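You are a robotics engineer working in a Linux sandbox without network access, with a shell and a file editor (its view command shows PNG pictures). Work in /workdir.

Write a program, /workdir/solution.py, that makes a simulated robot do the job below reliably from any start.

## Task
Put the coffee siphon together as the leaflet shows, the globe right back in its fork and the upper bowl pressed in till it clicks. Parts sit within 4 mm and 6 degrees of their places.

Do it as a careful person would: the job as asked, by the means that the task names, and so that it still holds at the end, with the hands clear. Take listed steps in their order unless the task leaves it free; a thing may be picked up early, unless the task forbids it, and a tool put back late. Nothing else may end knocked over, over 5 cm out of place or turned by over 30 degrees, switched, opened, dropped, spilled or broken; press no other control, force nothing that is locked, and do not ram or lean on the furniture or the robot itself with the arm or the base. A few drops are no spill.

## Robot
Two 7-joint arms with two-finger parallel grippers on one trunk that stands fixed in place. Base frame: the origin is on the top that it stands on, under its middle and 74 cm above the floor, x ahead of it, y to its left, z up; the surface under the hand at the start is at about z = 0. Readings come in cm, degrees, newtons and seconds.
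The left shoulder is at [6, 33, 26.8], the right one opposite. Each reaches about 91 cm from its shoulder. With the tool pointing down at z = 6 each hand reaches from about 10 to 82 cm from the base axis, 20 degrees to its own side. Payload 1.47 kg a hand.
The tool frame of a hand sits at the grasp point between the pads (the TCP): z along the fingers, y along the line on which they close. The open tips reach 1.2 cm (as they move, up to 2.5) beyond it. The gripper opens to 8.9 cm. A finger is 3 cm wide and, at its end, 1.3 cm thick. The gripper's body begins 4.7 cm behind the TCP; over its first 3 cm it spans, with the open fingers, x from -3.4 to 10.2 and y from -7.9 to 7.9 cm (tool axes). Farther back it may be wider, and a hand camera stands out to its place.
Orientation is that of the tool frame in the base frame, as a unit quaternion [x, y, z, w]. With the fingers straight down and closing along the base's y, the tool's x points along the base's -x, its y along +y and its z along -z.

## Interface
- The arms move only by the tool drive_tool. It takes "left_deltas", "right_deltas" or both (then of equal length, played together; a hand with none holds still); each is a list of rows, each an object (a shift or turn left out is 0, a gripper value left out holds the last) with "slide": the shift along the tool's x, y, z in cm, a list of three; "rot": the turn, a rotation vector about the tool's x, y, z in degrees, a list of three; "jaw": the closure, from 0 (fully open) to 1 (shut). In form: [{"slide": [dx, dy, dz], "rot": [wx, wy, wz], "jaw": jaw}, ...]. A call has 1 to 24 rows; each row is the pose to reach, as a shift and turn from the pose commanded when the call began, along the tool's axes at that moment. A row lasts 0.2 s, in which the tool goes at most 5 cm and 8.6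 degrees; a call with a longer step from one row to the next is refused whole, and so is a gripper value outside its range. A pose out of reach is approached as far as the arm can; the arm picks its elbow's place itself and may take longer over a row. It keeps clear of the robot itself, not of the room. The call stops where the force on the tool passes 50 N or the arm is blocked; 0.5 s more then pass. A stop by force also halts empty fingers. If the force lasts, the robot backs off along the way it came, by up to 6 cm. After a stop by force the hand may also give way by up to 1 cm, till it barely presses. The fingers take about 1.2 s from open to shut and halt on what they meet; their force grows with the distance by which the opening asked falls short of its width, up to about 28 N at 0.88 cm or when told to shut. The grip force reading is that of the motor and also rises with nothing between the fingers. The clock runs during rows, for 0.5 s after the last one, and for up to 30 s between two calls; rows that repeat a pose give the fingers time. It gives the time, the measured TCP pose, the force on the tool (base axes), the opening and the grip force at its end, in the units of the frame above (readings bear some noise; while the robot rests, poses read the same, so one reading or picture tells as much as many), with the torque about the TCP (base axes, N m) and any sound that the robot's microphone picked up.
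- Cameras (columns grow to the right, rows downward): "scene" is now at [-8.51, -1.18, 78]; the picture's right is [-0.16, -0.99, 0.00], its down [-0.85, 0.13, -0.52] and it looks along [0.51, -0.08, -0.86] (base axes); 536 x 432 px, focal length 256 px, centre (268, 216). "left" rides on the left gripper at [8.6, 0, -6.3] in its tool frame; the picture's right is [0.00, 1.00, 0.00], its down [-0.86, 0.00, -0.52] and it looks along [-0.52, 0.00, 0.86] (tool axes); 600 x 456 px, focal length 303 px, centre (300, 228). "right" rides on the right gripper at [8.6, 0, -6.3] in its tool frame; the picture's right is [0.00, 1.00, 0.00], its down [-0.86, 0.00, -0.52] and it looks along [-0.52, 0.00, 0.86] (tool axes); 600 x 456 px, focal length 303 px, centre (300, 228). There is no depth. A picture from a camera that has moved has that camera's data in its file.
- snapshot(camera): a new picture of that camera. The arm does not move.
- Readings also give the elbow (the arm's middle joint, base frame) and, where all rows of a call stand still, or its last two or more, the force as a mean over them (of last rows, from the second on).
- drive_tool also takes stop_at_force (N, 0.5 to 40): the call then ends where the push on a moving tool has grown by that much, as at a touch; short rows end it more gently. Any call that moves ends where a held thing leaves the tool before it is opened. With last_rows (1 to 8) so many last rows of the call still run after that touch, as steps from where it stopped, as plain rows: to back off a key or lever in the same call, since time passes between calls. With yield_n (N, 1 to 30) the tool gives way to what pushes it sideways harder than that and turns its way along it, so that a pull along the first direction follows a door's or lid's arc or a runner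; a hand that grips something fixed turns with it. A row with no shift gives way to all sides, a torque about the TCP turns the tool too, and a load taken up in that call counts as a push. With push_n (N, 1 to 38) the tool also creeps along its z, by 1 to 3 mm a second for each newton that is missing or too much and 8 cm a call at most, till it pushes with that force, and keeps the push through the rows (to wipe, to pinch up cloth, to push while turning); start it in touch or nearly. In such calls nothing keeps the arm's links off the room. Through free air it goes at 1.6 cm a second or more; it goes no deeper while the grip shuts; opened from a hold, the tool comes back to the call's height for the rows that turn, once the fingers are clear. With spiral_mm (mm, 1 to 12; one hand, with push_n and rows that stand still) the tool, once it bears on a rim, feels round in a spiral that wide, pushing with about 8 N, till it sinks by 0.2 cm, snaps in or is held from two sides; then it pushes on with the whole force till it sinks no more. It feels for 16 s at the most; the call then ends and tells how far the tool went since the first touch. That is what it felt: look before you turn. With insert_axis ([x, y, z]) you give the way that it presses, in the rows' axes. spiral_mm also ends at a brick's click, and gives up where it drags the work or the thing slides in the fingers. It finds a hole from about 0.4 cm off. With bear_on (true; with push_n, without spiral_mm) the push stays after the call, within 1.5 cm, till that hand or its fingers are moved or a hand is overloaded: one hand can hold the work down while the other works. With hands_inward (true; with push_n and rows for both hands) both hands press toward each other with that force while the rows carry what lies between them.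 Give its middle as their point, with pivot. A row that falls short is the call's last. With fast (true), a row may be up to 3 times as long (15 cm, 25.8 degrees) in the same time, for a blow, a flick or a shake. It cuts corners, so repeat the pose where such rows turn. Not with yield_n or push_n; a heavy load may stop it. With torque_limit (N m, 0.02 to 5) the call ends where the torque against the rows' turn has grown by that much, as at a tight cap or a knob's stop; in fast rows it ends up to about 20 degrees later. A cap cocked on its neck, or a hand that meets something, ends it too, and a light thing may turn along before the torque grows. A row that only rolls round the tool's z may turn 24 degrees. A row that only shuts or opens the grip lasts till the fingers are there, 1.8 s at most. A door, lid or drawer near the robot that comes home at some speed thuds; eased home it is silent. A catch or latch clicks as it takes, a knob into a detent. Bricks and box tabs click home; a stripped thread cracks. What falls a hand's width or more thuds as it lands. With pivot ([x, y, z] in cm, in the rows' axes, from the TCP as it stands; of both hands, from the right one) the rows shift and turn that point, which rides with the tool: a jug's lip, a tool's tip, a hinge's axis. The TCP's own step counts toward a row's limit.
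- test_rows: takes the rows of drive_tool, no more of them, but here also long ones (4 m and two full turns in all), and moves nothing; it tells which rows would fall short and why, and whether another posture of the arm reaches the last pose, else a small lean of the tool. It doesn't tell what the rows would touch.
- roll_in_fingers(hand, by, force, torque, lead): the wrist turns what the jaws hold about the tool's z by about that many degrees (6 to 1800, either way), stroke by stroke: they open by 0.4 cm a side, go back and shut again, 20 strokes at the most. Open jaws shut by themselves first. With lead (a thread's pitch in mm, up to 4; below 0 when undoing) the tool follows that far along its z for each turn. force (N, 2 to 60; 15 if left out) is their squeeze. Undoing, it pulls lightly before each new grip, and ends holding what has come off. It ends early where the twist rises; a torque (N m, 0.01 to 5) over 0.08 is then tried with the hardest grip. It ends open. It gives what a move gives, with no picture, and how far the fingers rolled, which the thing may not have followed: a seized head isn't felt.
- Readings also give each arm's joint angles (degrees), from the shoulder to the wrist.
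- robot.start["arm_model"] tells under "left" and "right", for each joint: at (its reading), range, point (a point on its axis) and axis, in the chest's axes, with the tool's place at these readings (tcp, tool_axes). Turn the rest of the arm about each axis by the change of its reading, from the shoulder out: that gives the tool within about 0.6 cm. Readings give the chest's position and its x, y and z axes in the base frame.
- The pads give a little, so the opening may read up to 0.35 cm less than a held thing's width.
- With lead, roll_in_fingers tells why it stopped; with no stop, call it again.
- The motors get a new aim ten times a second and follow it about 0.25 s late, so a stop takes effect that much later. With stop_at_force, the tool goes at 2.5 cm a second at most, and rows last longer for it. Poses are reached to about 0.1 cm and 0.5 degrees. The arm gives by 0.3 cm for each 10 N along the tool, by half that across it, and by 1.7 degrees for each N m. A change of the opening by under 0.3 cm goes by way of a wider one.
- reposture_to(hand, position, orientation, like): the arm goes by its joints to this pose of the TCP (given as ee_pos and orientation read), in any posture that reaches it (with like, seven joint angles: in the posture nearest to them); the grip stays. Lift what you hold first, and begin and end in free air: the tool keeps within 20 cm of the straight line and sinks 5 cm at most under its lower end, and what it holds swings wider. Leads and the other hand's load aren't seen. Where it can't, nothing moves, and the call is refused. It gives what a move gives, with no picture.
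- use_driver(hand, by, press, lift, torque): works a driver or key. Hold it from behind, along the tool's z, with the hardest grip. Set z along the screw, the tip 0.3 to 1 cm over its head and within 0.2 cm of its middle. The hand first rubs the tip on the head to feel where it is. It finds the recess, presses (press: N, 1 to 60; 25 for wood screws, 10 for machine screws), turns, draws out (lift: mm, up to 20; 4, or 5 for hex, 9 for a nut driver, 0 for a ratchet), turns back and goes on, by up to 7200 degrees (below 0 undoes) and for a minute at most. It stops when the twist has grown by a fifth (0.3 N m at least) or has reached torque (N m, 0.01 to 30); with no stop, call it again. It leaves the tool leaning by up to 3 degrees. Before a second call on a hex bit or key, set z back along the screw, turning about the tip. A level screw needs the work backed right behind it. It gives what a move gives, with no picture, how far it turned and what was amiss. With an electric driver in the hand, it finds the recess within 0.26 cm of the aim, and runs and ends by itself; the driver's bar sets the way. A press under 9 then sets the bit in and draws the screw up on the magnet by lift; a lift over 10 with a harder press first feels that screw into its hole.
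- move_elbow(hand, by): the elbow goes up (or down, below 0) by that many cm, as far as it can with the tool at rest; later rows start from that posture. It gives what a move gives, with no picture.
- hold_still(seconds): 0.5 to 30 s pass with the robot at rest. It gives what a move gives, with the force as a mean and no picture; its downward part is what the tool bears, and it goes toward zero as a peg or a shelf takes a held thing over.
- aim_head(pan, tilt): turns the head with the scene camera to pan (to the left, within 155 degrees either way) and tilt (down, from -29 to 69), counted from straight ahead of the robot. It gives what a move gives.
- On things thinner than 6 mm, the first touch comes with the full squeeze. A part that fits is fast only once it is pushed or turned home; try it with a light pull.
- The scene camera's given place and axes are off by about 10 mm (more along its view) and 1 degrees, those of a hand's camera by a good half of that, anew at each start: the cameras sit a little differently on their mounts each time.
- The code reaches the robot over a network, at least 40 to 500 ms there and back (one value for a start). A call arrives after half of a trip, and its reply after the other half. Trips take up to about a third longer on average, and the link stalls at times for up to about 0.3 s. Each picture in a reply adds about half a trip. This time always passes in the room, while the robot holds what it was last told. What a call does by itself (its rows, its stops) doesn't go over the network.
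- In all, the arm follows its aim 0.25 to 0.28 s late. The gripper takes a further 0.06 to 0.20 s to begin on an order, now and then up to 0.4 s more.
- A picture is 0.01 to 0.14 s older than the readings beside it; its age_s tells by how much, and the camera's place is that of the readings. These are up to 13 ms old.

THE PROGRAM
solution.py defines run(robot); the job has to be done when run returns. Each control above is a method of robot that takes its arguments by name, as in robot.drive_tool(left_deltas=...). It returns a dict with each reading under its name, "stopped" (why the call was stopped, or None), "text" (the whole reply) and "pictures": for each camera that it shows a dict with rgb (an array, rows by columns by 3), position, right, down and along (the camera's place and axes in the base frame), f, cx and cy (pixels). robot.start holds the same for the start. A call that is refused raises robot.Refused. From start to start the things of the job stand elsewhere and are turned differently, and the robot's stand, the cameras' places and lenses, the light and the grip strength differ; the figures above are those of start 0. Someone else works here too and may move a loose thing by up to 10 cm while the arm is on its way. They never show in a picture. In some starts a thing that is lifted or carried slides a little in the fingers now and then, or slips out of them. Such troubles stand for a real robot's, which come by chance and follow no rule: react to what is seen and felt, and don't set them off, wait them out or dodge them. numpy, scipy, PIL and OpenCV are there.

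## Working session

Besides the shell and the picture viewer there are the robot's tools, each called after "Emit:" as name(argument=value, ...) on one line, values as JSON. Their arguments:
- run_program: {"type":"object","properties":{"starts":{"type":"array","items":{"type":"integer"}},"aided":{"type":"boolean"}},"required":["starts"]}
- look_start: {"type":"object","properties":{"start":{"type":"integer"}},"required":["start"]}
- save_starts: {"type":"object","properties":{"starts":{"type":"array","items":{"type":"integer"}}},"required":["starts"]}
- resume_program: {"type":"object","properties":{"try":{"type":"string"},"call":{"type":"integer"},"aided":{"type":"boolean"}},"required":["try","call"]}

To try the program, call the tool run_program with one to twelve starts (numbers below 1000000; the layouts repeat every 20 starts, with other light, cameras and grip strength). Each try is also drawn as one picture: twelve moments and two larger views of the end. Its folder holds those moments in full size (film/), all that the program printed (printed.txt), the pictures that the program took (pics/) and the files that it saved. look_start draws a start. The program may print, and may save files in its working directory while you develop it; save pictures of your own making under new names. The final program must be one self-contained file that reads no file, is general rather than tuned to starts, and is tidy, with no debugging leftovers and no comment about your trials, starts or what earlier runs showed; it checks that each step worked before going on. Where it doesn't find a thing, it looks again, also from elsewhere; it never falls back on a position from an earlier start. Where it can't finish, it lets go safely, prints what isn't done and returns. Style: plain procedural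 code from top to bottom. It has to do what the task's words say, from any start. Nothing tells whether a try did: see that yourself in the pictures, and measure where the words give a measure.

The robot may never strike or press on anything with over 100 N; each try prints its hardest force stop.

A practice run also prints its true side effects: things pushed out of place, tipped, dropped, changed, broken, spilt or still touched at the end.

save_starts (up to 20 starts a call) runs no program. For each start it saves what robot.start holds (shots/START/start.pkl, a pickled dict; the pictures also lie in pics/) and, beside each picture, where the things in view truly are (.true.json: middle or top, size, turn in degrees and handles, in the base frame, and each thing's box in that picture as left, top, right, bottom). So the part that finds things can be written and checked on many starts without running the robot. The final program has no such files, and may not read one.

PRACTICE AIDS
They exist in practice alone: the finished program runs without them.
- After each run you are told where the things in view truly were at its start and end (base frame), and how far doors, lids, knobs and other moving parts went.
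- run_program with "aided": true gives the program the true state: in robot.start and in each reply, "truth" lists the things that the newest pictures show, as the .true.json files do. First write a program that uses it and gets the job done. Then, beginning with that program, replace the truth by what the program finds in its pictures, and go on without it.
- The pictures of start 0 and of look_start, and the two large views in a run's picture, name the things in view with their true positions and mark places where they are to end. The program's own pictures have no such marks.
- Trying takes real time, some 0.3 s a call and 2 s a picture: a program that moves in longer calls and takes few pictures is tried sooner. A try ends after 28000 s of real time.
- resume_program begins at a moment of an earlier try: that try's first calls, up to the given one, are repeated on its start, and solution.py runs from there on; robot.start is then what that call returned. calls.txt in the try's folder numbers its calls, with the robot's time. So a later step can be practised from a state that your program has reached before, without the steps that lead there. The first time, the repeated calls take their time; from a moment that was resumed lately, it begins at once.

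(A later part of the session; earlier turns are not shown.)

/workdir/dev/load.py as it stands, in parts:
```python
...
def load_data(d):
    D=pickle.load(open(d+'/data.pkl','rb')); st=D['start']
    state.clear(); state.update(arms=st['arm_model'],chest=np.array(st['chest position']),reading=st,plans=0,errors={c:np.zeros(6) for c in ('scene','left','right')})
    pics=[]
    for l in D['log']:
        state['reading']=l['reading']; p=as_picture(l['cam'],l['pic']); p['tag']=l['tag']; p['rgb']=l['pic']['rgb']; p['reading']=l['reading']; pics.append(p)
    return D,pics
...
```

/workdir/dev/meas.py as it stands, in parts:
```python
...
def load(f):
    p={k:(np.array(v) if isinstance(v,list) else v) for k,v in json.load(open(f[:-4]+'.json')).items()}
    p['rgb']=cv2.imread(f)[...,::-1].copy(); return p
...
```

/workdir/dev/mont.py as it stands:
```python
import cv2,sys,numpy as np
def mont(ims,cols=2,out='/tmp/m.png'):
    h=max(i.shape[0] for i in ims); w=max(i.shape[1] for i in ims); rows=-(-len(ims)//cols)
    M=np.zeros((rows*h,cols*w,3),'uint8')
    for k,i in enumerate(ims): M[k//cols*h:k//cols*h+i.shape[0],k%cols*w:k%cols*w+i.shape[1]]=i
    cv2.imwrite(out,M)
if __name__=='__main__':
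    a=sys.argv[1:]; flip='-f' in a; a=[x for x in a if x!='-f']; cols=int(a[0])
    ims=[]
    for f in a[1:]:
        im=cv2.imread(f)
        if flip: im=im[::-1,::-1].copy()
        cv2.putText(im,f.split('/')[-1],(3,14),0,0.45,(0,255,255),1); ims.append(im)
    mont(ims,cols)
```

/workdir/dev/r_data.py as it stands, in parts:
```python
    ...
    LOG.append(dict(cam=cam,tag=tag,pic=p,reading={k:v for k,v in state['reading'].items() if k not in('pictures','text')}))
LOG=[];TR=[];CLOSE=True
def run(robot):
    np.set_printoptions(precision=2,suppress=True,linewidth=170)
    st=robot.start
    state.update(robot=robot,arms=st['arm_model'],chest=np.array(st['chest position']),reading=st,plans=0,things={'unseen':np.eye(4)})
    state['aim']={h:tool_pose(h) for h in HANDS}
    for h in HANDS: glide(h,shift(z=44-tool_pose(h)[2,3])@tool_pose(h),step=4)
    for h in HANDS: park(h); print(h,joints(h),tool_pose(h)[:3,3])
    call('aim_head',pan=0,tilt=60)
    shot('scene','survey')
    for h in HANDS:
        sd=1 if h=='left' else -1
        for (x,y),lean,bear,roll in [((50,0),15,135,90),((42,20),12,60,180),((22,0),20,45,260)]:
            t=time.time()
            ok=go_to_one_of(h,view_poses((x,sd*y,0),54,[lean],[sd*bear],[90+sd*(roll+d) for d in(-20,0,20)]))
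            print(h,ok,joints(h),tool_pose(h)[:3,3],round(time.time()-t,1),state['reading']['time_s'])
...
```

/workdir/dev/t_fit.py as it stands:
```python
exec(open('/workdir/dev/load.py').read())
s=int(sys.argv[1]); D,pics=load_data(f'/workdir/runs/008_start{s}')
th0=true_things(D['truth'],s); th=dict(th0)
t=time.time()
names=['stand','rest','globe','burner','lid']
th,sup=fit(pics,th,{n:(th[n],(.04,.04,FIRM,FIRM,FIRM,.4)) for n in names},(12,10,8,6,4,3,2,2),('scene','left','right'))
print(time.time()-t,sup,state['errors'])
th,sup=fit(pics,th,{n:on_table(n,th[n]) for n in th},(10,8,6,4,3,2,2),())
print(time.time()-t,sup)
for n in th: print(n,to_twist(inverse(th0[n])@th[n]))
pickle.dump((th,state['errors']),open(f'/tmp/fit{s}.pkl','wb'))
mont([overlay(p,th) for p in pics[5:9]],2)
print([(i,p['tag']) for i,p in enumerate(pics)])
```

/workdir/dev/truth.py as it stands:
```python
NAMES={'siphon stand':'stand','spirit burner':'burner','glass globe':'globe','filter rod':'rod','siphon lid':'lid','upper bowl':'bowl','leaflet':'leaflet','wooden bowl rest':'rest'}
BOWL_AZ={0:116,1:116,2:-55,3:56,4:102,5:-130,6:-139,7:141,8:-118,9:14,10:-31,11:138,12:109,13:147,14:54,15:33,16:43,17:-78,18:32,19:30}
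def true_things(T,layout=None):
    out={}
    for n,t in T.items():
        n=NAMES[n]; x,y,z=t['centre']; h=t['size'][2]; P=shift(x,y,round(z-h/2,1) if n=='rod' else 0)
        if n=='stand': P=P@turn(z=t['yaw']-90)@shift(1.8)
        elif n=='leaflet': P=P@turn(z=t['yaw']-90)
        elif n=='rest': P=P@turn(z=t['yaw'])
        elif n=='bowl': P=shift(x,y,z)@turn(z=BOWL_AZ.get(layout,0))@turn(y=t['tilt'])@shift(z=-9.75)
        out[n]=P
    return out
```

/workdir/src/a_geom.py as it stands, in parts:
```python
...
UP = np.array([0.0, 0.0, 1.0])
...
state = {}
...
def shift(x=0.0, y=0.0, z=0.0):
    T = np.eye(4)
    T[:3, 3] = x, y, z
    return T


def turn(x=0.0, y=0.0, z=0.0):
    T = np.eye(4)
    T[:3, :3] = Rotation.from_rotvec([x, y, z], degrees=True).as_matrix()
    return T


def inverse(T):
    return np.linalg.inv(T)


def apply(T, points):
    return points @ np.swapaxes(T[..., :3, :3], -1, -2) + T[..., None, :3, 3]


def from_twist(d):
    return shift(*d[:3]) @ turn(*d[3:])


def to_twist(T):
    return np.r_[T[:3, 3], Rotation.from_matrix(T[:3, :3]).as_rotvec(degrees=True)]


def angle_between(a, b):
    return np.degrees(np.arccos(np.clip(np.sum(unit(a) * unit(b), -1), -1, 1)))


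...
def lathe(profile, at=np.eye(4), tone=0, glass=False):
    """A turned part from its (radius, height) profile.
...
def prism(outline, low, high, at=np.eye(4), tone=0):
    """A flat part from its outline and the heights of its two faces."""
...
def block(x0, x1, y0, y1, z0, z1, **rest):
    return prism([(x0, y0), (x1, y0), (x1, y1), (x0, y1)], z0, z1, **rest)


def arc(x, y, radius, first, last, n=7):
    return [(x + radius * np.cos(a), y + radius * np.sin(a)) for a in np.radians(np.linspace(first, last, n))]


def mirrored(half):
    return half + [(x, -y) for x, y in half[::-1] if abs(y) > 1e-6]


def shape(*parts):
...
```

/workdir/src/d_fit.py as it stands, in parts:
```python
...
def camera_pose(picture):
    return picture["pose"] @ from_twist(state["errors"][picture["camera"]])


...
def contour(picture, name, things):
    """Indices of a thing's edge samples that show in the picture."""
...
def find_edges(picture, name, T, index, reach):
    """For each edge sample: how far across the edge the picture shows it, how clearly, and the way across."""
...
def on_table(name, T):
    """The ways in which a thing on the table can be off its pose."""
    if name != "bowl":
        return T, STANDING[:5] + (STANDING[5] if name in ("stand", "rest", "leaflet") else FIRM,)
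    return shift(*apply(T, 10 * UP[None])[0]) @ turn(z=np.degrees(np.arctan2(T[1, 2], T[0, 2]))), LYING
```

View /tmp/m.png

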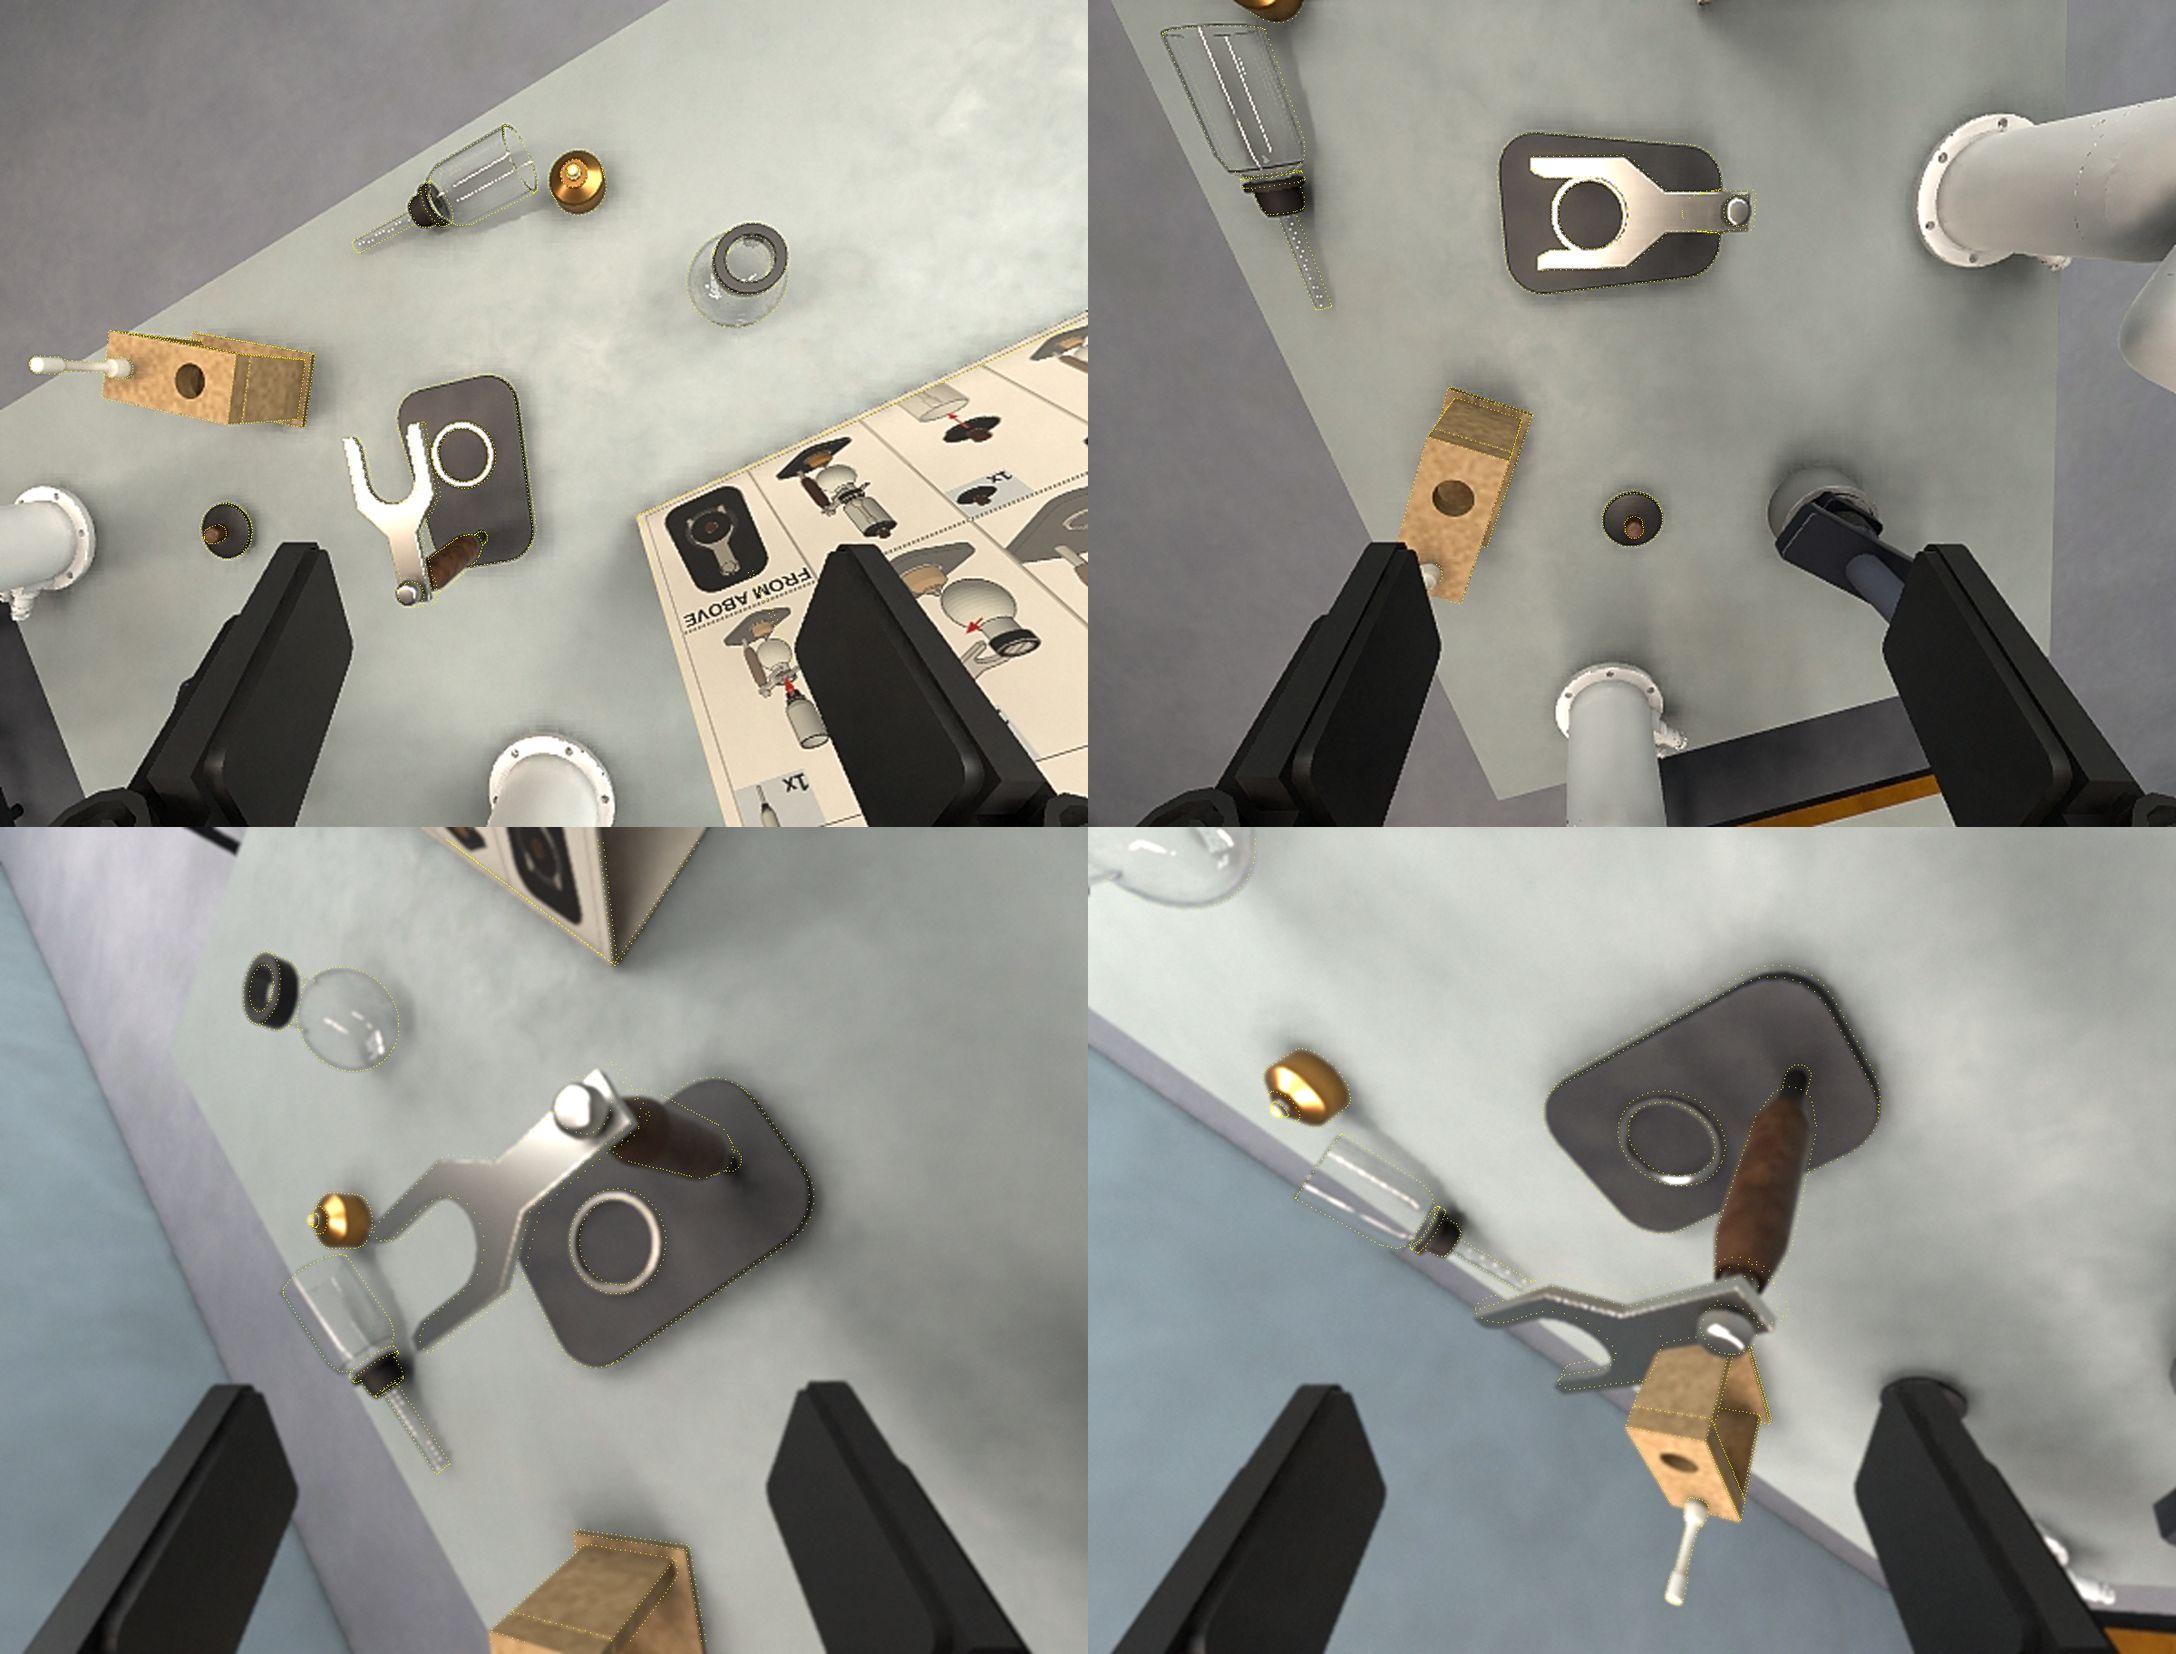

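```bash
cd /workdir; python3 dev/t_fit.py 13 | head -10 | cut -c1-900 | grep -v float64; python3 dev/t_fit.py 16 | head -10| grep -v float64; cat > dev/t_dims.py <<'E'
exec(open('/workdir/dev/load.py').read())
import re
# every number marked ~ is free
SRC=open('/workdir/dev/dims_src.txt').read()
nums=[float(x) for x in re.findall(r'~(-?[\d.]+)',SRC)]
def text(v,nd=None):
    it=iter(v); return re.sub(r'~(-?[\d.]+)',lambda m:(('~%.2f'%next(it)) if nd else '(%r)'%float(next(it))),SRC)
_spread=spread; _df=distance_field; REC=[]; mode=['rec',0]
def spread(length,gap=0.35):
    if mode[0]=='rec': r=_spread(length,gap); REC.append(r); return r
    mode[1]+=1; return REC[mode[1]-1]
def build(v,rec):
    global distance_field
    if rec: REC.clear(); mode[0]='rec'; distance_field=_df
    else: mode[0]='play'; mode[1]=0; distance_field=lambda o:None
    g=dict(globals()); exec(text(v),g); return g['SHAPES']
sets=[]
for s in (2,13,16):
    D,pics=load_data(f'/workdir/runs/008_start{s}'); th,err=pickle.load(open(f'/tmp/fit{s}.pkl','rb'))
    sets.append(dict(pics=pics,th=th,err=err,tr=true_things(D['truth'],s),D=D))
v0=np.array(nums); v=v0.copy(); nv=len(v); cams=['scene','left','right']; names=list(sets[0]['th']); names.sort()
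for it,reach in enumerate([4,3,2,2]):
    SHAPES=build(v,True); dP={n:[] for n in names}
    for k in range(nv):
        w=v.copy(); w[k]+=1e-5; Sh=build(w,False)
        for n in names:
            dP[n].append((Sh[n]['edges'][:,0]-SHAPES[n]['edges'][:,0])/1e-5 if Sh[n]['edges'].shape==SHAPES[n]['edges'].shape else 0*SHAPES[n]['edges'][:,0])
    dP={n:np.stack(dP[n],-1) for n in names}
    per=18+6*len(names)+6; N=nv+per*len(sets); Js=[];rs=[];ws=[]; prior=np.zeros(N); x0=np.zeros(N); prior[:nv]=1/0.25**2; x0[:nv]=v-v0
    for si,S in enumerate(sets):
        state['errors']=S['err']; o=nv+per*si
        for ci,c in enumerate(cams): prior[o+6*ci:o+6*ci+6]=1; x0[o+6*ci:o+6*ci+6]=S['err'][c]
        prior[o+per-6:o+per]=1e10 if it<3 else 1
        for ni,n in enumerate(names):
            k=o+18+6*ni; F,sl=on_table(n,S['th'][n]); sl=np.array(sl,float)
            if n not in('bowl','stand'): sl[:2]=0.01; x0[k:k+2]=to_twist(inverse(S['tr'][n])@S['th'][n])[:2]
            prior[k:k+6]=1/sl**2
            for p in S['pics'][1:]:
                idx=contour(p,n,S['th'])
                if not len(idx): continue
                off,cl,sh,pull,pts,loc=find_edges(p,n,S['th'][n],idx,reach)
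                gw=pull@camera_pose(p)[:3,:3].T; g=gw@F[:3,:3]; J=np.zeros((len(idx),N),'f4')
                J[:,:nv]=np.einsum('ni,nik->nk',gw@S['th'][n][:3,:3],dP[n][idx])
                J[:,k:k+6]=np.c_[g,np.radians(np.cross(apply(inverse(F),pts),g))]
                ci=cams.index(p['camera']); J[:,o+6*ci:o+6*ci+6]=-np.c_[pull,np.radians(np.cross(loc,pull))]
                u=loc[:,:2]/loc[:,2:]; rad=np.sum(pull[:,:2]*u,1)*loc[:,2]
                J[:,o+per-6+2*ci]=rad; J[:,o+per-5+2*ci]=rad*np.sum(u*u,1)
                Js.append(J);rs.append(off);ws.append(cl*sh)
    J=np.concatenate(Js);r=np.concatenate(rs);w=np.concatenate(ws); st=np.zeros(N)
    for sc in np.geomspace(reach/2,0.7,4):
        W=J.T*(w/(1+((r-J@st)/sc)**2)**2/(2*sc)**2).astype('f4'); st=np.linalg.solve((W@J).astype(float)+np.diag(prior),W@r-prior*x0)
    print(it,np.average(np.minimum(abs(r-J@st),1),weights=w),[st[nv+per*(i+1)-4:nv+per*(i+1)]*100 for i in range(3)])
    del J,W,Js
    if it==3: break
    v+=st[:nv]
    for si,S in enumerate(sets):
        o=nv+per*si
        for ci,c in enumerate(cams): S['err'][c]=S['err'][c]+st[o+6*ci:o+6*ci+6]
        for ni,n in enumerate(names):
            F=on_table(n,S['th'][n])[0]; S['th'][n]=F@from_twist(st[o+18+6*ni:o+24+6*ni])@inverse(F)@S['th'][n]
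print(text(v,2)); open('/workdir/dev/dims_out.txt','w').write(text(v,2))
for s,S in zip((2,13,16),sets):
    print({n:to_twist(inverse(S['tr'][n])@S['th'][n])[[0,1,5]] for n in names}, apply(S['th']['bowl'],np.array([[0,0,9.75]])),angle_between(S['th']['bowl'][:3,2],UP))
    pickle.dump((S['th'],S['err']),open(f'/tmp/fit{s}.pkl','wb'))
E
cat > dev/dims_src.txt <<'E'
BT,FT,FL,CL,SEAT,FLT=~1.4,~16.2,~15.6,~9.6,~9.9,~10.5
fw,bw,cr,fx=~3.3,~2.3,~3.0,~7.4
ri,ro,rt,slot,tip,fo,fa,px,hr=~2.7,~3.25,~1.85,~2.0,~3.5,~3.1,~1.1,~-8.3,~1.35
ci,gr,nk,tr,fr,sh=~1.6,~4.0,~1.85,~0.65,~2.1,~7.9
rx,ry,rl,rb=~7.0,~3.2,~8.6,~0.6
hz0,hz1,pr,kr,kt=~4.2,~15.0,~0.6,~0.85,~3.8
BOARD = shift(~9.65, 0, ~0.4) @ turn(y=10*~-3.0)
lw=~21.0
SHAPES = {
    "stand": shape(
        prism(mirrored(arc(fx-cr, fw, cr, 0, 94) + arc(fx-18.4+cr, bw, cr, 94, 180)), 0, BT, tone=-1),
        lathe([(ri, BT), (ro, BT), (ro, rt-.15), (ro-.15, rt), (ri+.15, rt), (ri, rt-.15)], tone=1),
        lathe([(0, BT), (pr, BT), (pr, hz0), (~1.0, hz0), (hr, ~6), (hr, ~13), (~1.0, hz1), (pr, hz1),
               (pr, ~16.8), (kr, ~16.9), (kr, ~17.4), (~0.6, 17.7), (0, 17.7)], shift(px)),
        prism(mirrored(arc(~0, 0, slot, 180, 90) + [(~2.7, slot), (tip, ~2.4), (tip, fo), (~-1.9, fo), (~-4.3, fa),
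                                                (~-9.5, fa)]), FL, FT)),
    "burner": shape(
        lathe([(0, 0), (2.4, 0), (2.5, 0.1), (2.5, ~2.7), (1.2, ~3.5), (1.2, kt), (0.6, kt), (0.6, 4.2),
               (0.4, 4.2), (0.4, 4.6), (0, 4.6)])),
    "globe": shape(
        lathe([(ci, CL), (~2.5, CL), (~2.5, ~11.2), (ci, 11.2)], tone=-1),
        lathe([(0, 0)] + arc(0, ~3.9, gr, -77, 62, 14) + [(nk, CL), (0, CL)], glass=True)),
    "bowl": shape(
        lathe([(0, sh), (~1.3, sh), (~1.58, ~8.5), (~1.6, SEAT), (fr, SEAT), (fr, FLT), (0, FLT)], tone=-1),
        lathe([(0, 0), (tr, 0), (tr, sh), (0, sh)], glass=True),
        lathe([(0, FLT), (~1.5, FLT), (~2.6, ~11.4), (~3, ~12.6), (~3, 19.5), (0, 19.5)], glass=True)),
    "rod": shape(
        lathe([(0, 0), (0.3, 0), (0.3, 4.5), (~0.9, 4.7), (1.05, ~5.3), (~0.8, 6.3), (~0.45, 6.8), (~0.45, 10),
               (~0.7, ~10.6), (~0.7, 12.1), (0.5, 12.3), (0, 12.3)])),
    "lid": shape(
        lathe([(0, 0), (2.6, 0), (2.6, 0.6), (~3.1, ~0.6), (~3.1, ~1.05), (0.75, 1.3), (0.75, 1.7),
               (~0.9, 1.85), (~0.9, 2.95), (0.75, 3.1), (0, 3.1)], tone=-1)),
    "rest": shape(
        block(-7.6, 7.6, -4, 4, 0, rb), block(-rx, ~-6, -ry, ry, rb, rl), block(~6, rx, -ry, ry, rb, rl),
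        block(-rx, rx, -ry, ry, rl, ~10.4)),
    "leaflet": shape(
        block(~-0.3, 0, -lw, lw, 0, ~30, at=BOARD), block(-9.65, 9.65, -21, 21, 0, ~0.3),
        *[prism([(-8.5, 0.3), (9, 0.3), (-2.5, 20)], y - 0.15, y + 0.15, at=turn(x=90)) for y in (-14, 14)]),
}
E
time python3 dev/t_dims.py
```

```text
stand [ 0.14  0.12  0.   -0.    0.   -0.07]
burner [ 0.09 -0.01 -0.   -0.    0.   -0.01]
globe [ 0.05  0.01 -0.   -0.    0.   -0.  ]
rod [ 0.07  0.02 -0.   -0.    0.   -0.  ]
lid [ 0.18 -0.09  0.    0.    0.   -0.  ]
bowl [ 0.13  0.25 -0.42  1.26 -0.61 -0.24]
leaflet [-0.15 -0.25  0.    0.   -0.    0.1 ]
rest [-0.05 -0.02 -0.   -0.    0.   -0.22]
stand [ 0.26 -0.12  0.    0.    0.   -0.36]
burner [-0.05 -0.   -0.   -0.   -0.   -0.  ]
globe [-0.02 -0.18 -0.    0.   -0.   -0.  ]
rod [-0.04 -0.   -0.    0.    0.    0.  ]
lid [-0.01  0.02 -0.   -0.   -0.   -0.  ]
bowl [-0.08 -0.04 -0.32  0.12  0.51 -0.02]
leaflet [-0.35 -0.09  0.    0.   -0.   -0.26]
rest [-0.06  0.07  0.   -0.    0.    0.06]
0 0.5632387167632481 [array([0., 0., 0., 0.]), array([ 0.,  0., -0.,  0.]), array([0., 0., 0., 0.])]
1 0.51641099993572 [array([0., 0., 0., 0.]), array([0., 0., 0., 0.]), array([0., 0., 0., 0.])]
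2 0.48703096730140055 [array([0., 0., 0., 0.]), array([ 0.,  0., -0.,  0.]), array([0., 0., 0., 0.])]
3 0.4772384646476638 [array([0.26, 0.1 , 0.17, 0.07]), array([ 0.18,  0.05, -0.02,  0.16]), array([0.43, 0.12, 0.16, 0.28])]
BT,FT,FL,CL,SEAT,FLT=~1.36,~16.47,~15.94,~9.73,~9.64,~10.17
fw,bw,cr,fx=~3.22,~2.14,~3.05,~7.18
ri,ro,rt,slot,tip,fo,fa,px,hr=~2.75,~3.07,~2.02,~1.97,~3.40,~2.99,~1.10,~-8.21,~1.29
ci,gr,nk,tr,fr,sh=~1.66,~3.84,~1.72,~0.56,~2.06,~7.74
rx,ry,rl,rb=~6.97,~3.19,~8.66,~0.56
hz0,hz1,pr,kr,kt=~4.52,~15.01,~0.56,~0.84,~3.63
BOARD = shift(~9.63, 0, ~0.58) @ turn(y=10*~-2.99)
lw=~20.96
SHAPES = {
    "stand": shape(
        prism(mirrored(arc(fx-cr, fw, cr, 0, 94) + arc(fx-18.4+cr, bw, cr, 94, 180)), 0, BT, tone=-1),
        lathe([(ri, BT), (ro, BT), (ro, rt-.15), (ro-.15, rt), (ri+.15, rt), (ri, rt-.15)], tone=1),
        lathe([(0, BT), (pr, BT), (pr, hz0), (~0.84, hz0), (hr, ~6.06), (hr, ~13.02), (~0.88, hz1), (pr, hz1),
               (pr, ~16.80), (kr, ~16.96), (kr, ~17.38), (~0.65, 17.7), (0, 17.7)], shift(px)),
        prism(mirrored(arc(~0.01, 0, slot, 180, 90) + [(~2.64, slot), (tip, ~2.31), (tip, fo), (~-1.81, fo), (~-4.23, fa),
                                                (~-9.47, fa)]), FL, FT)),
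    "burner": shape(
        lathe([(0, 0), (2.4, 0), (2.5, 0.1), (2.5, ~2.51), (1.2, ~3.60), (1.2, kt), (0.6, kt), (0.6, 4.2),
               (0.4, 4.2), (0.4, 4.6), (0, 4.6)])),
    "globe": shape(
        lathe([(ci, CL), (~2.44, CL), (~2.46, ~11.18), (ci, 11.2)], tone=-1),
        lathe([(0, 0)] + arc(0, ~3.78, gr, -77, 62, 14) + [(nk, CL), (0, CL)], glass=True)),
    "bowl": shape(
        lathe([(0, sh), (~1.29, sh), (~1.53, ~8.37), (~1.57, SEAT), (fr, SEAT), (fr, FLT), (0, FLT)], tone=-1),
        lathe([(0, 0), (tr, 0), (tr, sh), (0, sh)], glass=True),
        lathe([(0, FLT), (~1.18, FLT), (~2.56, ~11.23), (~2.90, ~12.61), (~2.89, 19.5), (0, 19.5)], glass=True)),
    "rod": shape(
        lathe([(0, 0), (0.3, 0), (0.3, 4.5), (~0.83, 4.7), (1.05, ~5.27), (~0.69, 6.3), (~0.41, 6.8), (~0.45, 10),
               (~0.67, ~10.59), (~0.59, 12.1), (0.5, 12.3), (0, 12.3)])),
    "lid": shape(
        lathe([(0, 0), (2.6, 0), (2.6, 0.6), (~3.05, ~0.55), (~3.10, ~0.96), (0.75, 1.3), (0.75, 1.7),
               (~0.89, 1.85), (~0.85, 2.95), (0.75, 3.1), (0, 3.1)], tone=-1)),
    "rest": shape(
        block(-7.6, 7.6, -4, 4, 0, rb), block(-rx, ~-6.04, -ry, ry, rb, rl), block(~6.01, rx, -ry, ry, rb, rl),
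        block(-rx, rx, -ry, ry, rl, ~10.38)),
    "leaflet": shape(
        block(~-0.00, 0, -lw, lw, 0, ~29.95, at=BOARD), block(-9.65, 9.65, -21, 21, 0, ~0.59),
        *[prism([(-8.5, 0.3), (9, 0.3), (-2.5, 20)], y - 0.15, y + 0.15, at=turn(x=90)) for y in (-14, 14)]),
}

{'bowl': array([-0.04, -0.35,  0.52]), 'burner': array([ 0.01, -0.  , -0.  ]), 'globe': array([0.01, 0.  , 0.01]), 'leaflet': array([0.  , 0.  , 0.05]), 'lid': array([ 0., -0.,  0.]), 'rest': array([ 0.  , -0.01,  0.16]), 'rod': array([0., 0., 0.]), 'stand': array([ 0.34, -0.  ,  0.11])} [[56.88 -2.75  2.53]] 79.11038303306415
{'bowl': array([ 0.07,  0.3 , -0.32]), 'burner': array([ 0.02, -0.  , -0.01]), 'globe': array([ 0.01, -0.  , -0.  ]), 'leaflet': array([-0.  , -0.01, -0.06]), 'lid': array([ 0.01, -0.  , -0.  ]), 'rest': array([-0.02, -0.02, -0.2 ]), 'rod': array([ 0.01, -0.  ,  0.  ]), 'stand': array([ 0.17,  0.1 , -0.14])} [[26.26  4.87  2.55]] 78.0521176469047
{'bowl': array([ 0.02, -0.05,  0.01]), 'burner': array([-0.  , -0.01, -0.  ]), 'globe': array([-0.01, -0.01, -0.  ]), 'leaflet': array([-0.02, -0.  ,  0.14]), 'lid': array([-0., -0., -0.]), 'rest': array([-0.03,  0.03,  0.06]), 'rod': array([-0.01, -0.  ,  0.  ]), 'stand': array([ 0.26, -0.03, -0.06])} [[53.75  4.09  2.46]] 78.97281699278366
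real	1m55.597s
user	2m2.431s
sys	0m5.407s
```

```bash
cd /workdir; cat > src/b_shapes.py <<'E'
# The stand's frame lies under its ring, with x out of the fork; the bowl's at the tip of its tube.
BASE_TOP, RING_TOP, FORK_TOP, COLLAR_LOW, GLOBE_TOP = 1.4, 1.95, 16.5, 9.7, 11.2
BOWL_SEAT, BOWL_RIM, REST_TOP, LID_SEAT = 9.65, 19.5, 10.4, 0.6
ROD_SEAT, ROD_TOP = 4.5, 12.3
ROD_IN_REST = shift(4.5, 0, REST_TOP - ROD_SEAT)
BOARD = shift(9.63, 0, 0.58) @ turn(y=-30)

SHAPES = {
    "stand": shape(
        prism(mirrored(arc(4.15, 3.22, 3.05, 0, 95) + arc(-8.15, 2.14, 3.05, 95, 180)), 0, BASE_TOP, tone=-1),
        lathe([(2.7, BASE_TOP), (3.1, BASE_TOP), (3.1, 1.85), (3, RING_TOP), (2.8, RING_TOP), (2.7, 1.85)], tone=1),
        lathe([(0, BASE_TOP), (0.56, BASE_TOP), (0.56, 4.5), (0.85, 4.5), (1.3, 6), (1.3, 13), (0.88, 15), (0.56, 15),
               (0.56, 16.8), (0.85, 16.95), (0.85, 17.4), (0.65, 17.7), (0, 17.7)], shift(-8.2)),
        prism(mirrored(arc(0, 0, 1.97, 180, 90) + [(2.65, 1.97), (3.4, 2.3), (3.4, 3), (-1.8, 3), (-4.2, 1.1),
                                                   (-9.45, 1.1)]), FORK_TOP - 0.6, FORK_TOP)),
    "burner": shape(
        lathe([(0, 0), (2.4, 0), (2.5, 0.1), (2.5, 2.55), (1.2, 3.45), (1.2, 3.7), (0.6, 3.7), (0.6, 4.15),
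               (0.4, 4.15), (0.4, 4.6), (0, 4.6)])),
    "globe": shape(
        lathe([(1.65, COLLAR_LOW), (2.46, COLLAR_LOW), (2.46, GLOBE_TOP), (1.65, GLOBE_TOP)], tone=-1),
        lathe([(0, 0)] + arc(0, 3.8, 3.88, -77, 63, 14) + [(1.76, COLLAR_LOW), (0, COLLAR_LOW)], glass=True)),
    "bowl": shape(
        lathe([(0, 7.75), (1.3, 7.75), (1.55, 8.35), (1.58, BOWL_SEAT), (2.08, BOWL_SEAT), (2.08, 10.2), (0, 10.2)],
              tone=-1),
        lathe([(0, 0), (0.58, 0), (0.58, 7.75), (0, 7.75)], glass=True),
        lathe([(0, 10.2), (1.2, 10.2), (2.58, 11.25), (2.92, 12.6), (2.92, BOWL_RIM), (0, BOWL_RIM)], glass=True)),
    "rod": shape(
        lathe([(0, 0), (0.3, 0), (0.3, ROD_SEAT), (0.85, 4.7), (1.03, 5.3), (0.72, 6.3), (0.43, 6.8), (0.45, 10),
               (0.67, 10.6), (0.65, 12.1), (0.5, ROD_TOP), (0, ROD_TOP)])),
    "lid": shape(
        lathe([(0, 0), (2.6, 0), (2.6, LID_SEAT), (3.08, LID_SEAT), (3.08, 1), (0.75, 1.3), (0.75, 1.7),
               (0.9, 1.85), (0.88, 2.95), (0.75, 3.1), (0, 3.1)], tone=-1)),
    "rest": shape(
        block(-7.6, 7.6, -4, 4, 0, 0.6), block(-7, -6, -3.2, 3.2, 0.6, 8.65), block(6, 7, -3.2, 3.2, 0.6, 8.65),
        block(-7, 7, -3.2, 3.2, 8.65, REST_TOP)),
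    "leaflet": shape(
        block(-0.2, 0, -21, 21, 0, 30, at=BOARD), block(-9.65, 9.65, -21, 21, 0, 0.5),
        *[prism([(-8.5, 0.5), (9, 0.5), (-2.5, 20)], y - 0.15, y + 0.15, at=turn(x=90)) for y in (-14, 14)]),
    "unseen": shape(
        prism(mirrored([(100, 90), (-30, 90), (-30, 34)] + arc(6, 33, 16, 175, -175, 16) + [(-30, 32)]), 0, 27)),
}


E
sed -i 's/shift(1.8)/shift(2.02)/' dev/truth.py
cat > dev/t_pp.py <<'E'
exec(open('/workdir/dev/load.py').read())
s=int(sys.argv[1]); D,pics=load_data(f'/workdir/runs/008_start{s}')
th,err=pickle.load(open(f'/tmp/fit{s}.pkl','rb')); state['errors']=err
names=['stand','rest','globe','burner','lid','bowl','leaflet']
th,sup=fit(pics,th,{n:on_table(n,th[n]) for n in names},(3,2,2),('scene','left','right'))
tr=true_things(D['truth'],s)
print(err,{n:to_twist(inverse(tr[n])@th[n])[[0,1,5]] for n in names})
for i,p in enumerate(pics):
    c=p['camera']; base=err[c].copy(); 
    _,s0=fit([p],th,{n:(th[n],[FIRM]*6) for n in names},(2,))
    _,s1=fit([p],th,{n:(th[n],[FIRM]*6) for n in names},(3,2,2),(c,))
    m=lambda s:sum(a*b for a,b in s.values())/sum(b for a,b in s.values())
    d=err[c]-base; X=from_twist(d)
    print(i,c,p['tag'],d,'at25',(X@[0,0,25,1])[:3]-[0,0,25],'%.2f %.2f'%(m(s0),m(s1))); err[c]=base
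E
python3 dev/t_pp.py 13
```

```text
{'scene': array([-0.17, -0.  ,  0.32,  0.15,  0.19,  0.06]), 'left': array([ 0.18,  0.58, -0.29, -0.2 ,  0.15,  0.39]), 'right': array([-0.35,  0.47, -0.83,  0.09, -0.44,  0.73])} {'stand': array([-0.07,  0.1 , -0.14]), 'rest': array([-0.03, -0.03, -0.21]), 'globe': array([ 0.08, -0.02, -0.  ]), 'burner': array([ 0.12, -0.03, -0.01]), 'lid': array([ 0.2 , -0.09, -0.  ]), 'bowl': array([ 0.07,  0.28, -0.31]), 'leaflet': array([-0.07, -0.14, -0.06])}
0 scene survey [ 0.04  0.13 -0.11  0.04 -0.05 -0.08] at25 [ 0.02  0.11 -0.11] 0.46 0.47
1 left survey [-0.07 -0.03 -0.04 -0.14  0.11 -0.05] at25 [-0.02  0.03 -0.04] 0.67 0.70
2 left survey [ 0.02 -0.15 -0.14 -0.17 -0.06 -0.01] at25 [-0.   -0.07 -0.14] 0.71 0.72
3 left survey [-0.01  0.12 -0.06  0.12 -0.04 -0.04] at25 [-0.03  0.07 -0.06] 0.68 0.69
4 right survey [-0.06  0.1   0.01  0.14  0.02  0.02] at25 [-0.05  0.04  0.01] 0.64 0.67
5 right survey [ 0.04  0.08  0.03  0.07 -0.05  0.  ] at25 [0.02 0.05 0.03] 0.61 0.62
6 right survey [-0.03 -0.05  0.01 -0.08  0.03  0.02] at25 [-0.02 -0.01  0.01] 0.68 0.68
7 left stand [-0.03 -0.04 -0.01 -0.02  0.05 -0.07] at25 [-0.01 -0.03 -0.01] 0.64 0.65
8 left stand [ 0.02  0.   -0.02  0.06 -0.01 -0.04] at25 [ 0.01 -0.02 -0.02] 0.65 0.67
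9 left bowl [ 0.02 -0.15  0.04 -0.32 -0.08 -0.1 ] at25 [-0.01 -0.02  0.04] 0.66 0.69
10 left globe [-0.1  -0.01 -0.02  0.05  0.21  0.11] at25 [-0.01 -0.03 -0.02] 0.67 0.69
11 left burner [-0.02  0.16 -0.06  0.31  0.1  -0.07] at25 [ 0.02  0.03 -0.06] 0.53 0.67
12 left rod [-0.13  0.04 -0.02  0.04  0.21 -0.04] at25 [-0.03  0.02 -0.02] 0.63 0.68
13 right stand [ 0.08 -0.09  0.03 -0.04 -0.02 -0.06] at25 [ 0.08 -0.08  0.03] 0.54 0.65
14 right stand [-0.13  0.08  0.07  0.18  0.13  0.05] at25 [-0.08  0.    0.07] 0.64 0.68
15 right bowl [-0.06 -0.02  0.06 -0.13  0.09 -0.1 ] at25 [-0.02  0.04  0.06] 0.62 0.64
16 right globe [-0.03  0.03 -0.   -0.02  0.05  0.  ] at25 [-0.    0.04 -0.  ] 0.63 0.65
17 right burner [ 0.02 -0.05  0.03 -0.16  0.03  0.04] at25 [0.03 0.02 0.03] 0.58 0.60
18 right rod [-0.01  0.03 -0.06  0.02  0.06  0.06] at25 [ 0.01  0.02 -0.06] 0.60 0.62
```

```bash
cd /workdir; sed -i 's/CLOSE=True/CLOSE=False/; s/tilt=60/tilt=62/; /print(h,ok/d; s/; print(h,joints(h),tool_pose(h)\[:3,3\])//; s/            if ok: shot(h,.survey.)/            if ok: shot(h,"survey")\n            else: print("NOVIEW",h,x,y)/' dev/r_data.py; cat src/[a-z]_*.py dev/truth.py dev/r_data.py > solution.py
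```

```text
(no output)
```

Emit:
run_program(starts=[20,21,23,24,25,26,27,28,29], aided=true)

```text
start 20: the program ran to its end; ended at 57 s after 40 calls; force stops 0; side effects: none; picture: runs/009_start20/film.png
truly, at the start (base frame, cm): siphon stand middle [36.4, -17.7, 8.9], turned 53.0 degrees; spirit burner middle [44.7, -6.9, 2.3], turned 21.0 degrees; glass globe middle [55.6, -23.6, 5.6], turned 129.0 degrees; filter rod middle [24.0, 10.1, 12.1], turned 128.0 degrees; siphon lid middle [46.2, 5.3, 1.6], turned 172.0 degrees; upper bowl middle [24.9, -5.0, 2.8], turned -155.0 degrees; leaflet middle [39.5, -48.3, 13.3], turned 133.0 degrees; wooden bowl rest middle [26.8, 6.5, 5.2], turned 128.0 degrees
truly, at the end (base frame, cm): siphon stand middle [36.4, -17.7, 8.9], turned 53.0 degrees; spirit burner middle [44.7, -6.9, 2.3], turned 21.0 degrees; glass globe middle [55.6, -23.6, 5.6], turned 129.0 degrees; filter rod middle [24.0, 10.1, 12.1], turned 128.0 degrees; siphon lid middle [46.2, 5.3, 1.6], turned 172.0 degrees; upper bowl middle [24.9, -5.0, 2.8], turned -155.0 degrees; leaflet middle [39.5, -48.3, 13.3], turned 133.0 degrees

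start 21: the program ran to its end; ended at 67 s after 40 calls; force stops 0; side effects: none; picture: runs/009_start21/film.png
truly, at the start (base frame, cm): siphon stand middle [38.5, -21.5, 8.9], turned 65.0 degrees; spirit burner middle [67.1, -32.1, 2.3], turned 18.0 degrees; glass globe middle [55.8, -39.0, 5.6], turned 57.0 degrees; filter rod middle [20.5, 0.2, 12.1], turned 133.0 degrees; siphon lid middle [60.0, -12.9, 1.6], turned -176.0 degrees; upper bowl middle [33.1, -4.4, 2.5], turned -154.0 degrees; leaflet middle [46.2, -59.2, 13.3], turned 133.0 degrees; wooden bowl rest middle [23.6, -3.1, 5.2], turned 133.0 degrees
truly, at the end (base frame, cm): siphon stand middle [38.5, -21.5, 8.9], turned 65.0 degrees; spirit burner middle [67.1, -32.1, 2.3], turned 18.0 degrees; glass globe middle [55.8, -39.0, 5.6], turned 57.0 degrees; filter rod middle [20.5, 0.2, 12.1], turned 133.0 degrees; siphon lid middle [60.0, -12.9, 1.6], turned -176.0 degrees; upper bowl middle [33.1, -4.4, 2.5], turned -154.0 degrees

start 23: the program ran to its end; ended at 72 s after 39 calls; force stops 0; side effects: none; picture: runs/009_start23/film.png
truly, at the start (base frame, cm): siphon stand middle [35.9, -24.0, 8.9], turned -144.0 degrees; spirit burner middle [37.9, -3.2, 2.3], turned -56.0 degrees; glass globe middle [53.1, -31.2, 5.6], turned -174.0 degrees; filter rod middle [23.8, 13.8, 12.1], turned 123.0 degrees; siphon lid middle [49.6, -18.5, 1.6], turned 59.0 degrees; upper bowl middle [33.6, -0.8, 2.5], turned -34.0 degrees; leaflet middle [39.1, -55.4, 13.3], turned 133.0 degrees; wooden bowl rest middle [26.2, 10.1, 5.2], turned 123.0 degrees
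truly, at the end (base frame, cm): siphon stand middle [35.9, -24.0, 8.9], turned -144.0 degrees; spirit burner middle [37.9, -3.2, 2.3], turned -56.0 degrees; glass globe middle [53.1, -31.2, 5.6], turned -174.0 degrees; filter rod middle [23.8, 13.8, 12.1], turned 123.0 degrees; siphon lid middle [49.6, -18.5, 1.6], turned 59.0 degrees; upper bowl middle [33.6, -0.8, 2.5], turned -34.0 degrees; leaflet middle [39.1, -55.4, 13.3], turned 133.0 degrees

start 24: the program ran to its end; ended at 53 s after 36 calls; force stops 0; side effects: none; picture: runs/009_start24/film.png
truly, at the start (base frame, cm): siphon stand middle [34.7, -14.9, 8.9], turned 115.0 degrees; spirit burner middle [64.6, -27.0, 2.3], turned -76.0 degrees; glass globe middle [56.1, -16.7, 5.6], turned -74.0 degrees; filter rod middle [26.4, 7.0, 12.1], turned 111.0 degrees; siphon lid middle [50.2, -5.5, 1.6], turned -142.0 degrees; upper bowl middle [22.8, -5.8, 2.5], turned -168.0 degrees; wooden bowl rest middle [28.0, 2.8, 5.2], turned 111.0 degrees; leaflet middle [46.0, -56.8, 13.3], turned 124.0 degrees
truly, at the end (base frame, cm): siphon stand middle [34.7, -14.9, 8.9], turned 115.0 degrees; spirit burner middle [64.6, -27.0, 2.3], turned -76.0 degrees; glass globe middle [56.1, -16.7, 5.6], turned -74.0 degrees; filter rod middle [26.4, 7.0, 12.1], turned 111.0 degrees; siphon lid middle [50.2, -5.5, 1.6], turned -142.0 degrees; upper bowl middle [22.8, -5.8, 2.5], turned -168.0 degrees

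start 25: the program ran to its end; ended at 52 s after 36 calls; force stops 0; side effects: none; picture: runs/009_start25/film.png
truly, at the start (base frame, cm): siphon stand middle [36.1, -18.5, 8.9], turned 134.0 degrees; spirit burner middle [48.4, -28.6, 2.3], turned -76.0 degrees; glass globe middle [58.2, -20.8, 5.6], turned -48.0 degrees; filter rod middle [18.1, 3.1, 12.1], turned 145.0 degrees; siphon lid middle [43.6, 0.8, 1.6], turned 9.0 degrees; upper bowl middle [28.7, -6.8, 2.5], turned -40.0 degrees; wooden bowl rest middle [21.7, 0.6, 5.2], turned 145.0 degrees; leaflet middle [44.3, -52.6, 13.3], turned 132.0 degrees
truly, at the end (base frame, cm): siphon stand middle [36.1, -18.5, 8.9], turned 134.0 degrees; spirit burner middle [48.4, -28.6, 2.3], turned -76.0 degrees; glass globe middle [58.2, -20.8, 5.6], turned -48.0 degrees; filter rod middle [18.1, 3.1, 12.1], turned 145.0 degrees; siphon lid middle [43.6, 0.8, 1.6], turned 9.0 degrees; upper bowl middle [28.7, -6.8, 2.5], turned -40.0 degrees

start 26: the program ran to its end; ended at 51 s after 36 calls; force stops 0; side effects: none; picture: runs/009_start26/film.png
truly, at the start (base frame, cm): siphon stand middle [22.3, -10.8, 8.9], turned 43.0 degrees; spirit burner middle [42.0, -15.9, 2.3], turned -124.0 degrees; glass globe middle [47.5, -24.1, 5.6], turned 114.0 degrees; filter rod middle [8.6, 9.6, 12.1], turned 134.0 degrees; siphon lid middle [26.2, 10.3, 1.6], turned -106.0 degrees; upper bowl middle [38.5, -1.2, 2.5], turned -49.0 degrees; leaflet middle [41.3, -53.1, 13.3], turned 147.0 degrees; wooden bowl rest middle [11.7, 6.3, 5.2], turned 134.0 degrees
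truly, at the end (base frame, cm): siphon stand middle [22.3, -10.8, 8.9], turned 43.0 degrees; spirit burner middle [42.0, -15.9, 2.3], turned -124.0 degrees; glass globe middle [47.5, -24.1, 5.6], turned 114.0 degrees; filter rod middle [8.6, 9.6, 12.1], turned 134.0 degrees; siphon lid middle [26.2, 10.3, 1.6], turned -106.0 degrees; upper bowl middle [38.5, -1.2, 2.5], turned -49.0 degrees; leaflet middle [41.3, -53.1, 13.3], turned 147.0 degrees

start 27: the program ran to its end; ended at 60 s after 35 calls; force stops 0; side effects: none; picture: runs/009_start27/film.png
truly, at the start (base frame, cm): siphon stand middle [6.2, -12.5, 8.9], turned 88.0 degrees; spirit burner middle [7.1, 19.9, 2.3], turned 50.0 degrees; glass globe middle [23.9, 4.9, 5.6], turned -122.0 degrees; filter rod middle [28.2, -31.4, 12.1], turned -69.0 degrees; siphon lid middle [7.9, 8.9, 1.6], turned 170.0 degrees; upper bowl middle [25.3, -7.9, 2.5], turned -129.0 degrees; wooden bowl rest middle [26.6, -27.2, 5.2], turned -69.0 degrees; leaflet middle [48.7, 14.0, 13.3], turned -95.0 degrees
truly, at the end (base frame, cm): siphon stand middle [6.2, -12.5, 8.9], turned 88.0 degrees; spirit burner middle [7.1, 19.9, 2.3], turned 50.0 degrees; glass globe middle [23.9, 4.9, 5.6], turned -122.0 degrees; filter rod middle [28.2, -31.4, 12.1], turned -69.0 degrees; siphon lid middle [7.9, 8.9, 1.6], turned 170.0 degrees; upper bowl middle [25.3, -7.9, 2.5], turned -129.0 degrees

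start 28: the program ran to its end; ended at 60 s after 35 calls; force stops 0; side effects: none; picture: runs/009_start28/film.png
truly, at the start (base frame, cm): siphon stand middle [34.5, -13.4, 8.9], turned 15.0 degrees; spirit burner middle [60.8, -10.5, 2.3], turned -169.0 degrees; glass globe middle [48.7, -28.3, 5.6], turned 116.0 degrees; filter rod middle [16.9, 15.5, 12.1], turned 162.0 degrees; siphon lid middle [43.8, 10.1, 1.6], turned -56.0 degrees; upper bowl middle [22.0, 6.9, 2.7], turned -28.0 degrees; leaflet middle [38.9, -53.0, 13.3], turned 126.0 degrees; wooden bowl rest middle [21.2, 14.1, 5.2], turned 162.0 degrees
truly, at the end (base frame, cm): siphon stand middle [34.5, -13.4, 8.9], turned 15.0 degrees; spirit burner middle [60.8, -10.5, 2.3], turned -169.0 degrees; glass globe middle [48.7, -28.3, 5.6], turned 116.0 degrees; filter rod middle [16.9, 15.5, 12.1], turned 162.0 degrees; siphon lid middle [43.8, 10.1, 1.6], turned -56.0 degrees; upper bowl middle [22.0, 6.9, 2.7], turned -28.0 degrees; leaflet middle [38.9, -53.0, 13.3], turned 126.0 degrees

start 29: the program ran to its end; ended at 60 s after 35 calls; force stops 0; side effects: none; picture: runs/009_start29/film.png
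truly, at the start (base frame, cm): siphon stand middle [39.2, -18.0, 8.9], turned -138.0 degrees; spirit burner middle [56.7, -7.4, 2.3], turned 84.0 degrees; glass globe middle [62.1, -22.5, 5.6], turned 45.0 degrees; filter rod middle [16.9, 3.3, 12.1], turned 147.0 degrees; siphon lid middle [47.8, 4.1, 1.6], turned -124.0 degrees; upper bowl middle [25.1, 5.4, 2.7], turned 104.0 degrees; wooden bowl rest middle [20.6, 0.8, 5.2], turned 147.0 degrees; leaflet middle [48.2, -58.9, 13.3], turned 121.0 degrees
truly, at the end (base frame, cm): siphon stand middle [39.2, -18.0, 8.9], turned -138.0 degrees; spirit burner middle [56.7, -7.4, 2.3], turned 84.0 degrees; glass globe middle [62.1, -22.5, 5.6], turned 45.0 degrees; filter rod middle [16.9, 3.3, 12.1], turned 147.0 degrees; siphon lid middle [47.8, 4.1, 1.6], turned -124.0 degrees; upper bowl middle [25.1, 5.4, 2.7], turned 104.0 degrees
```

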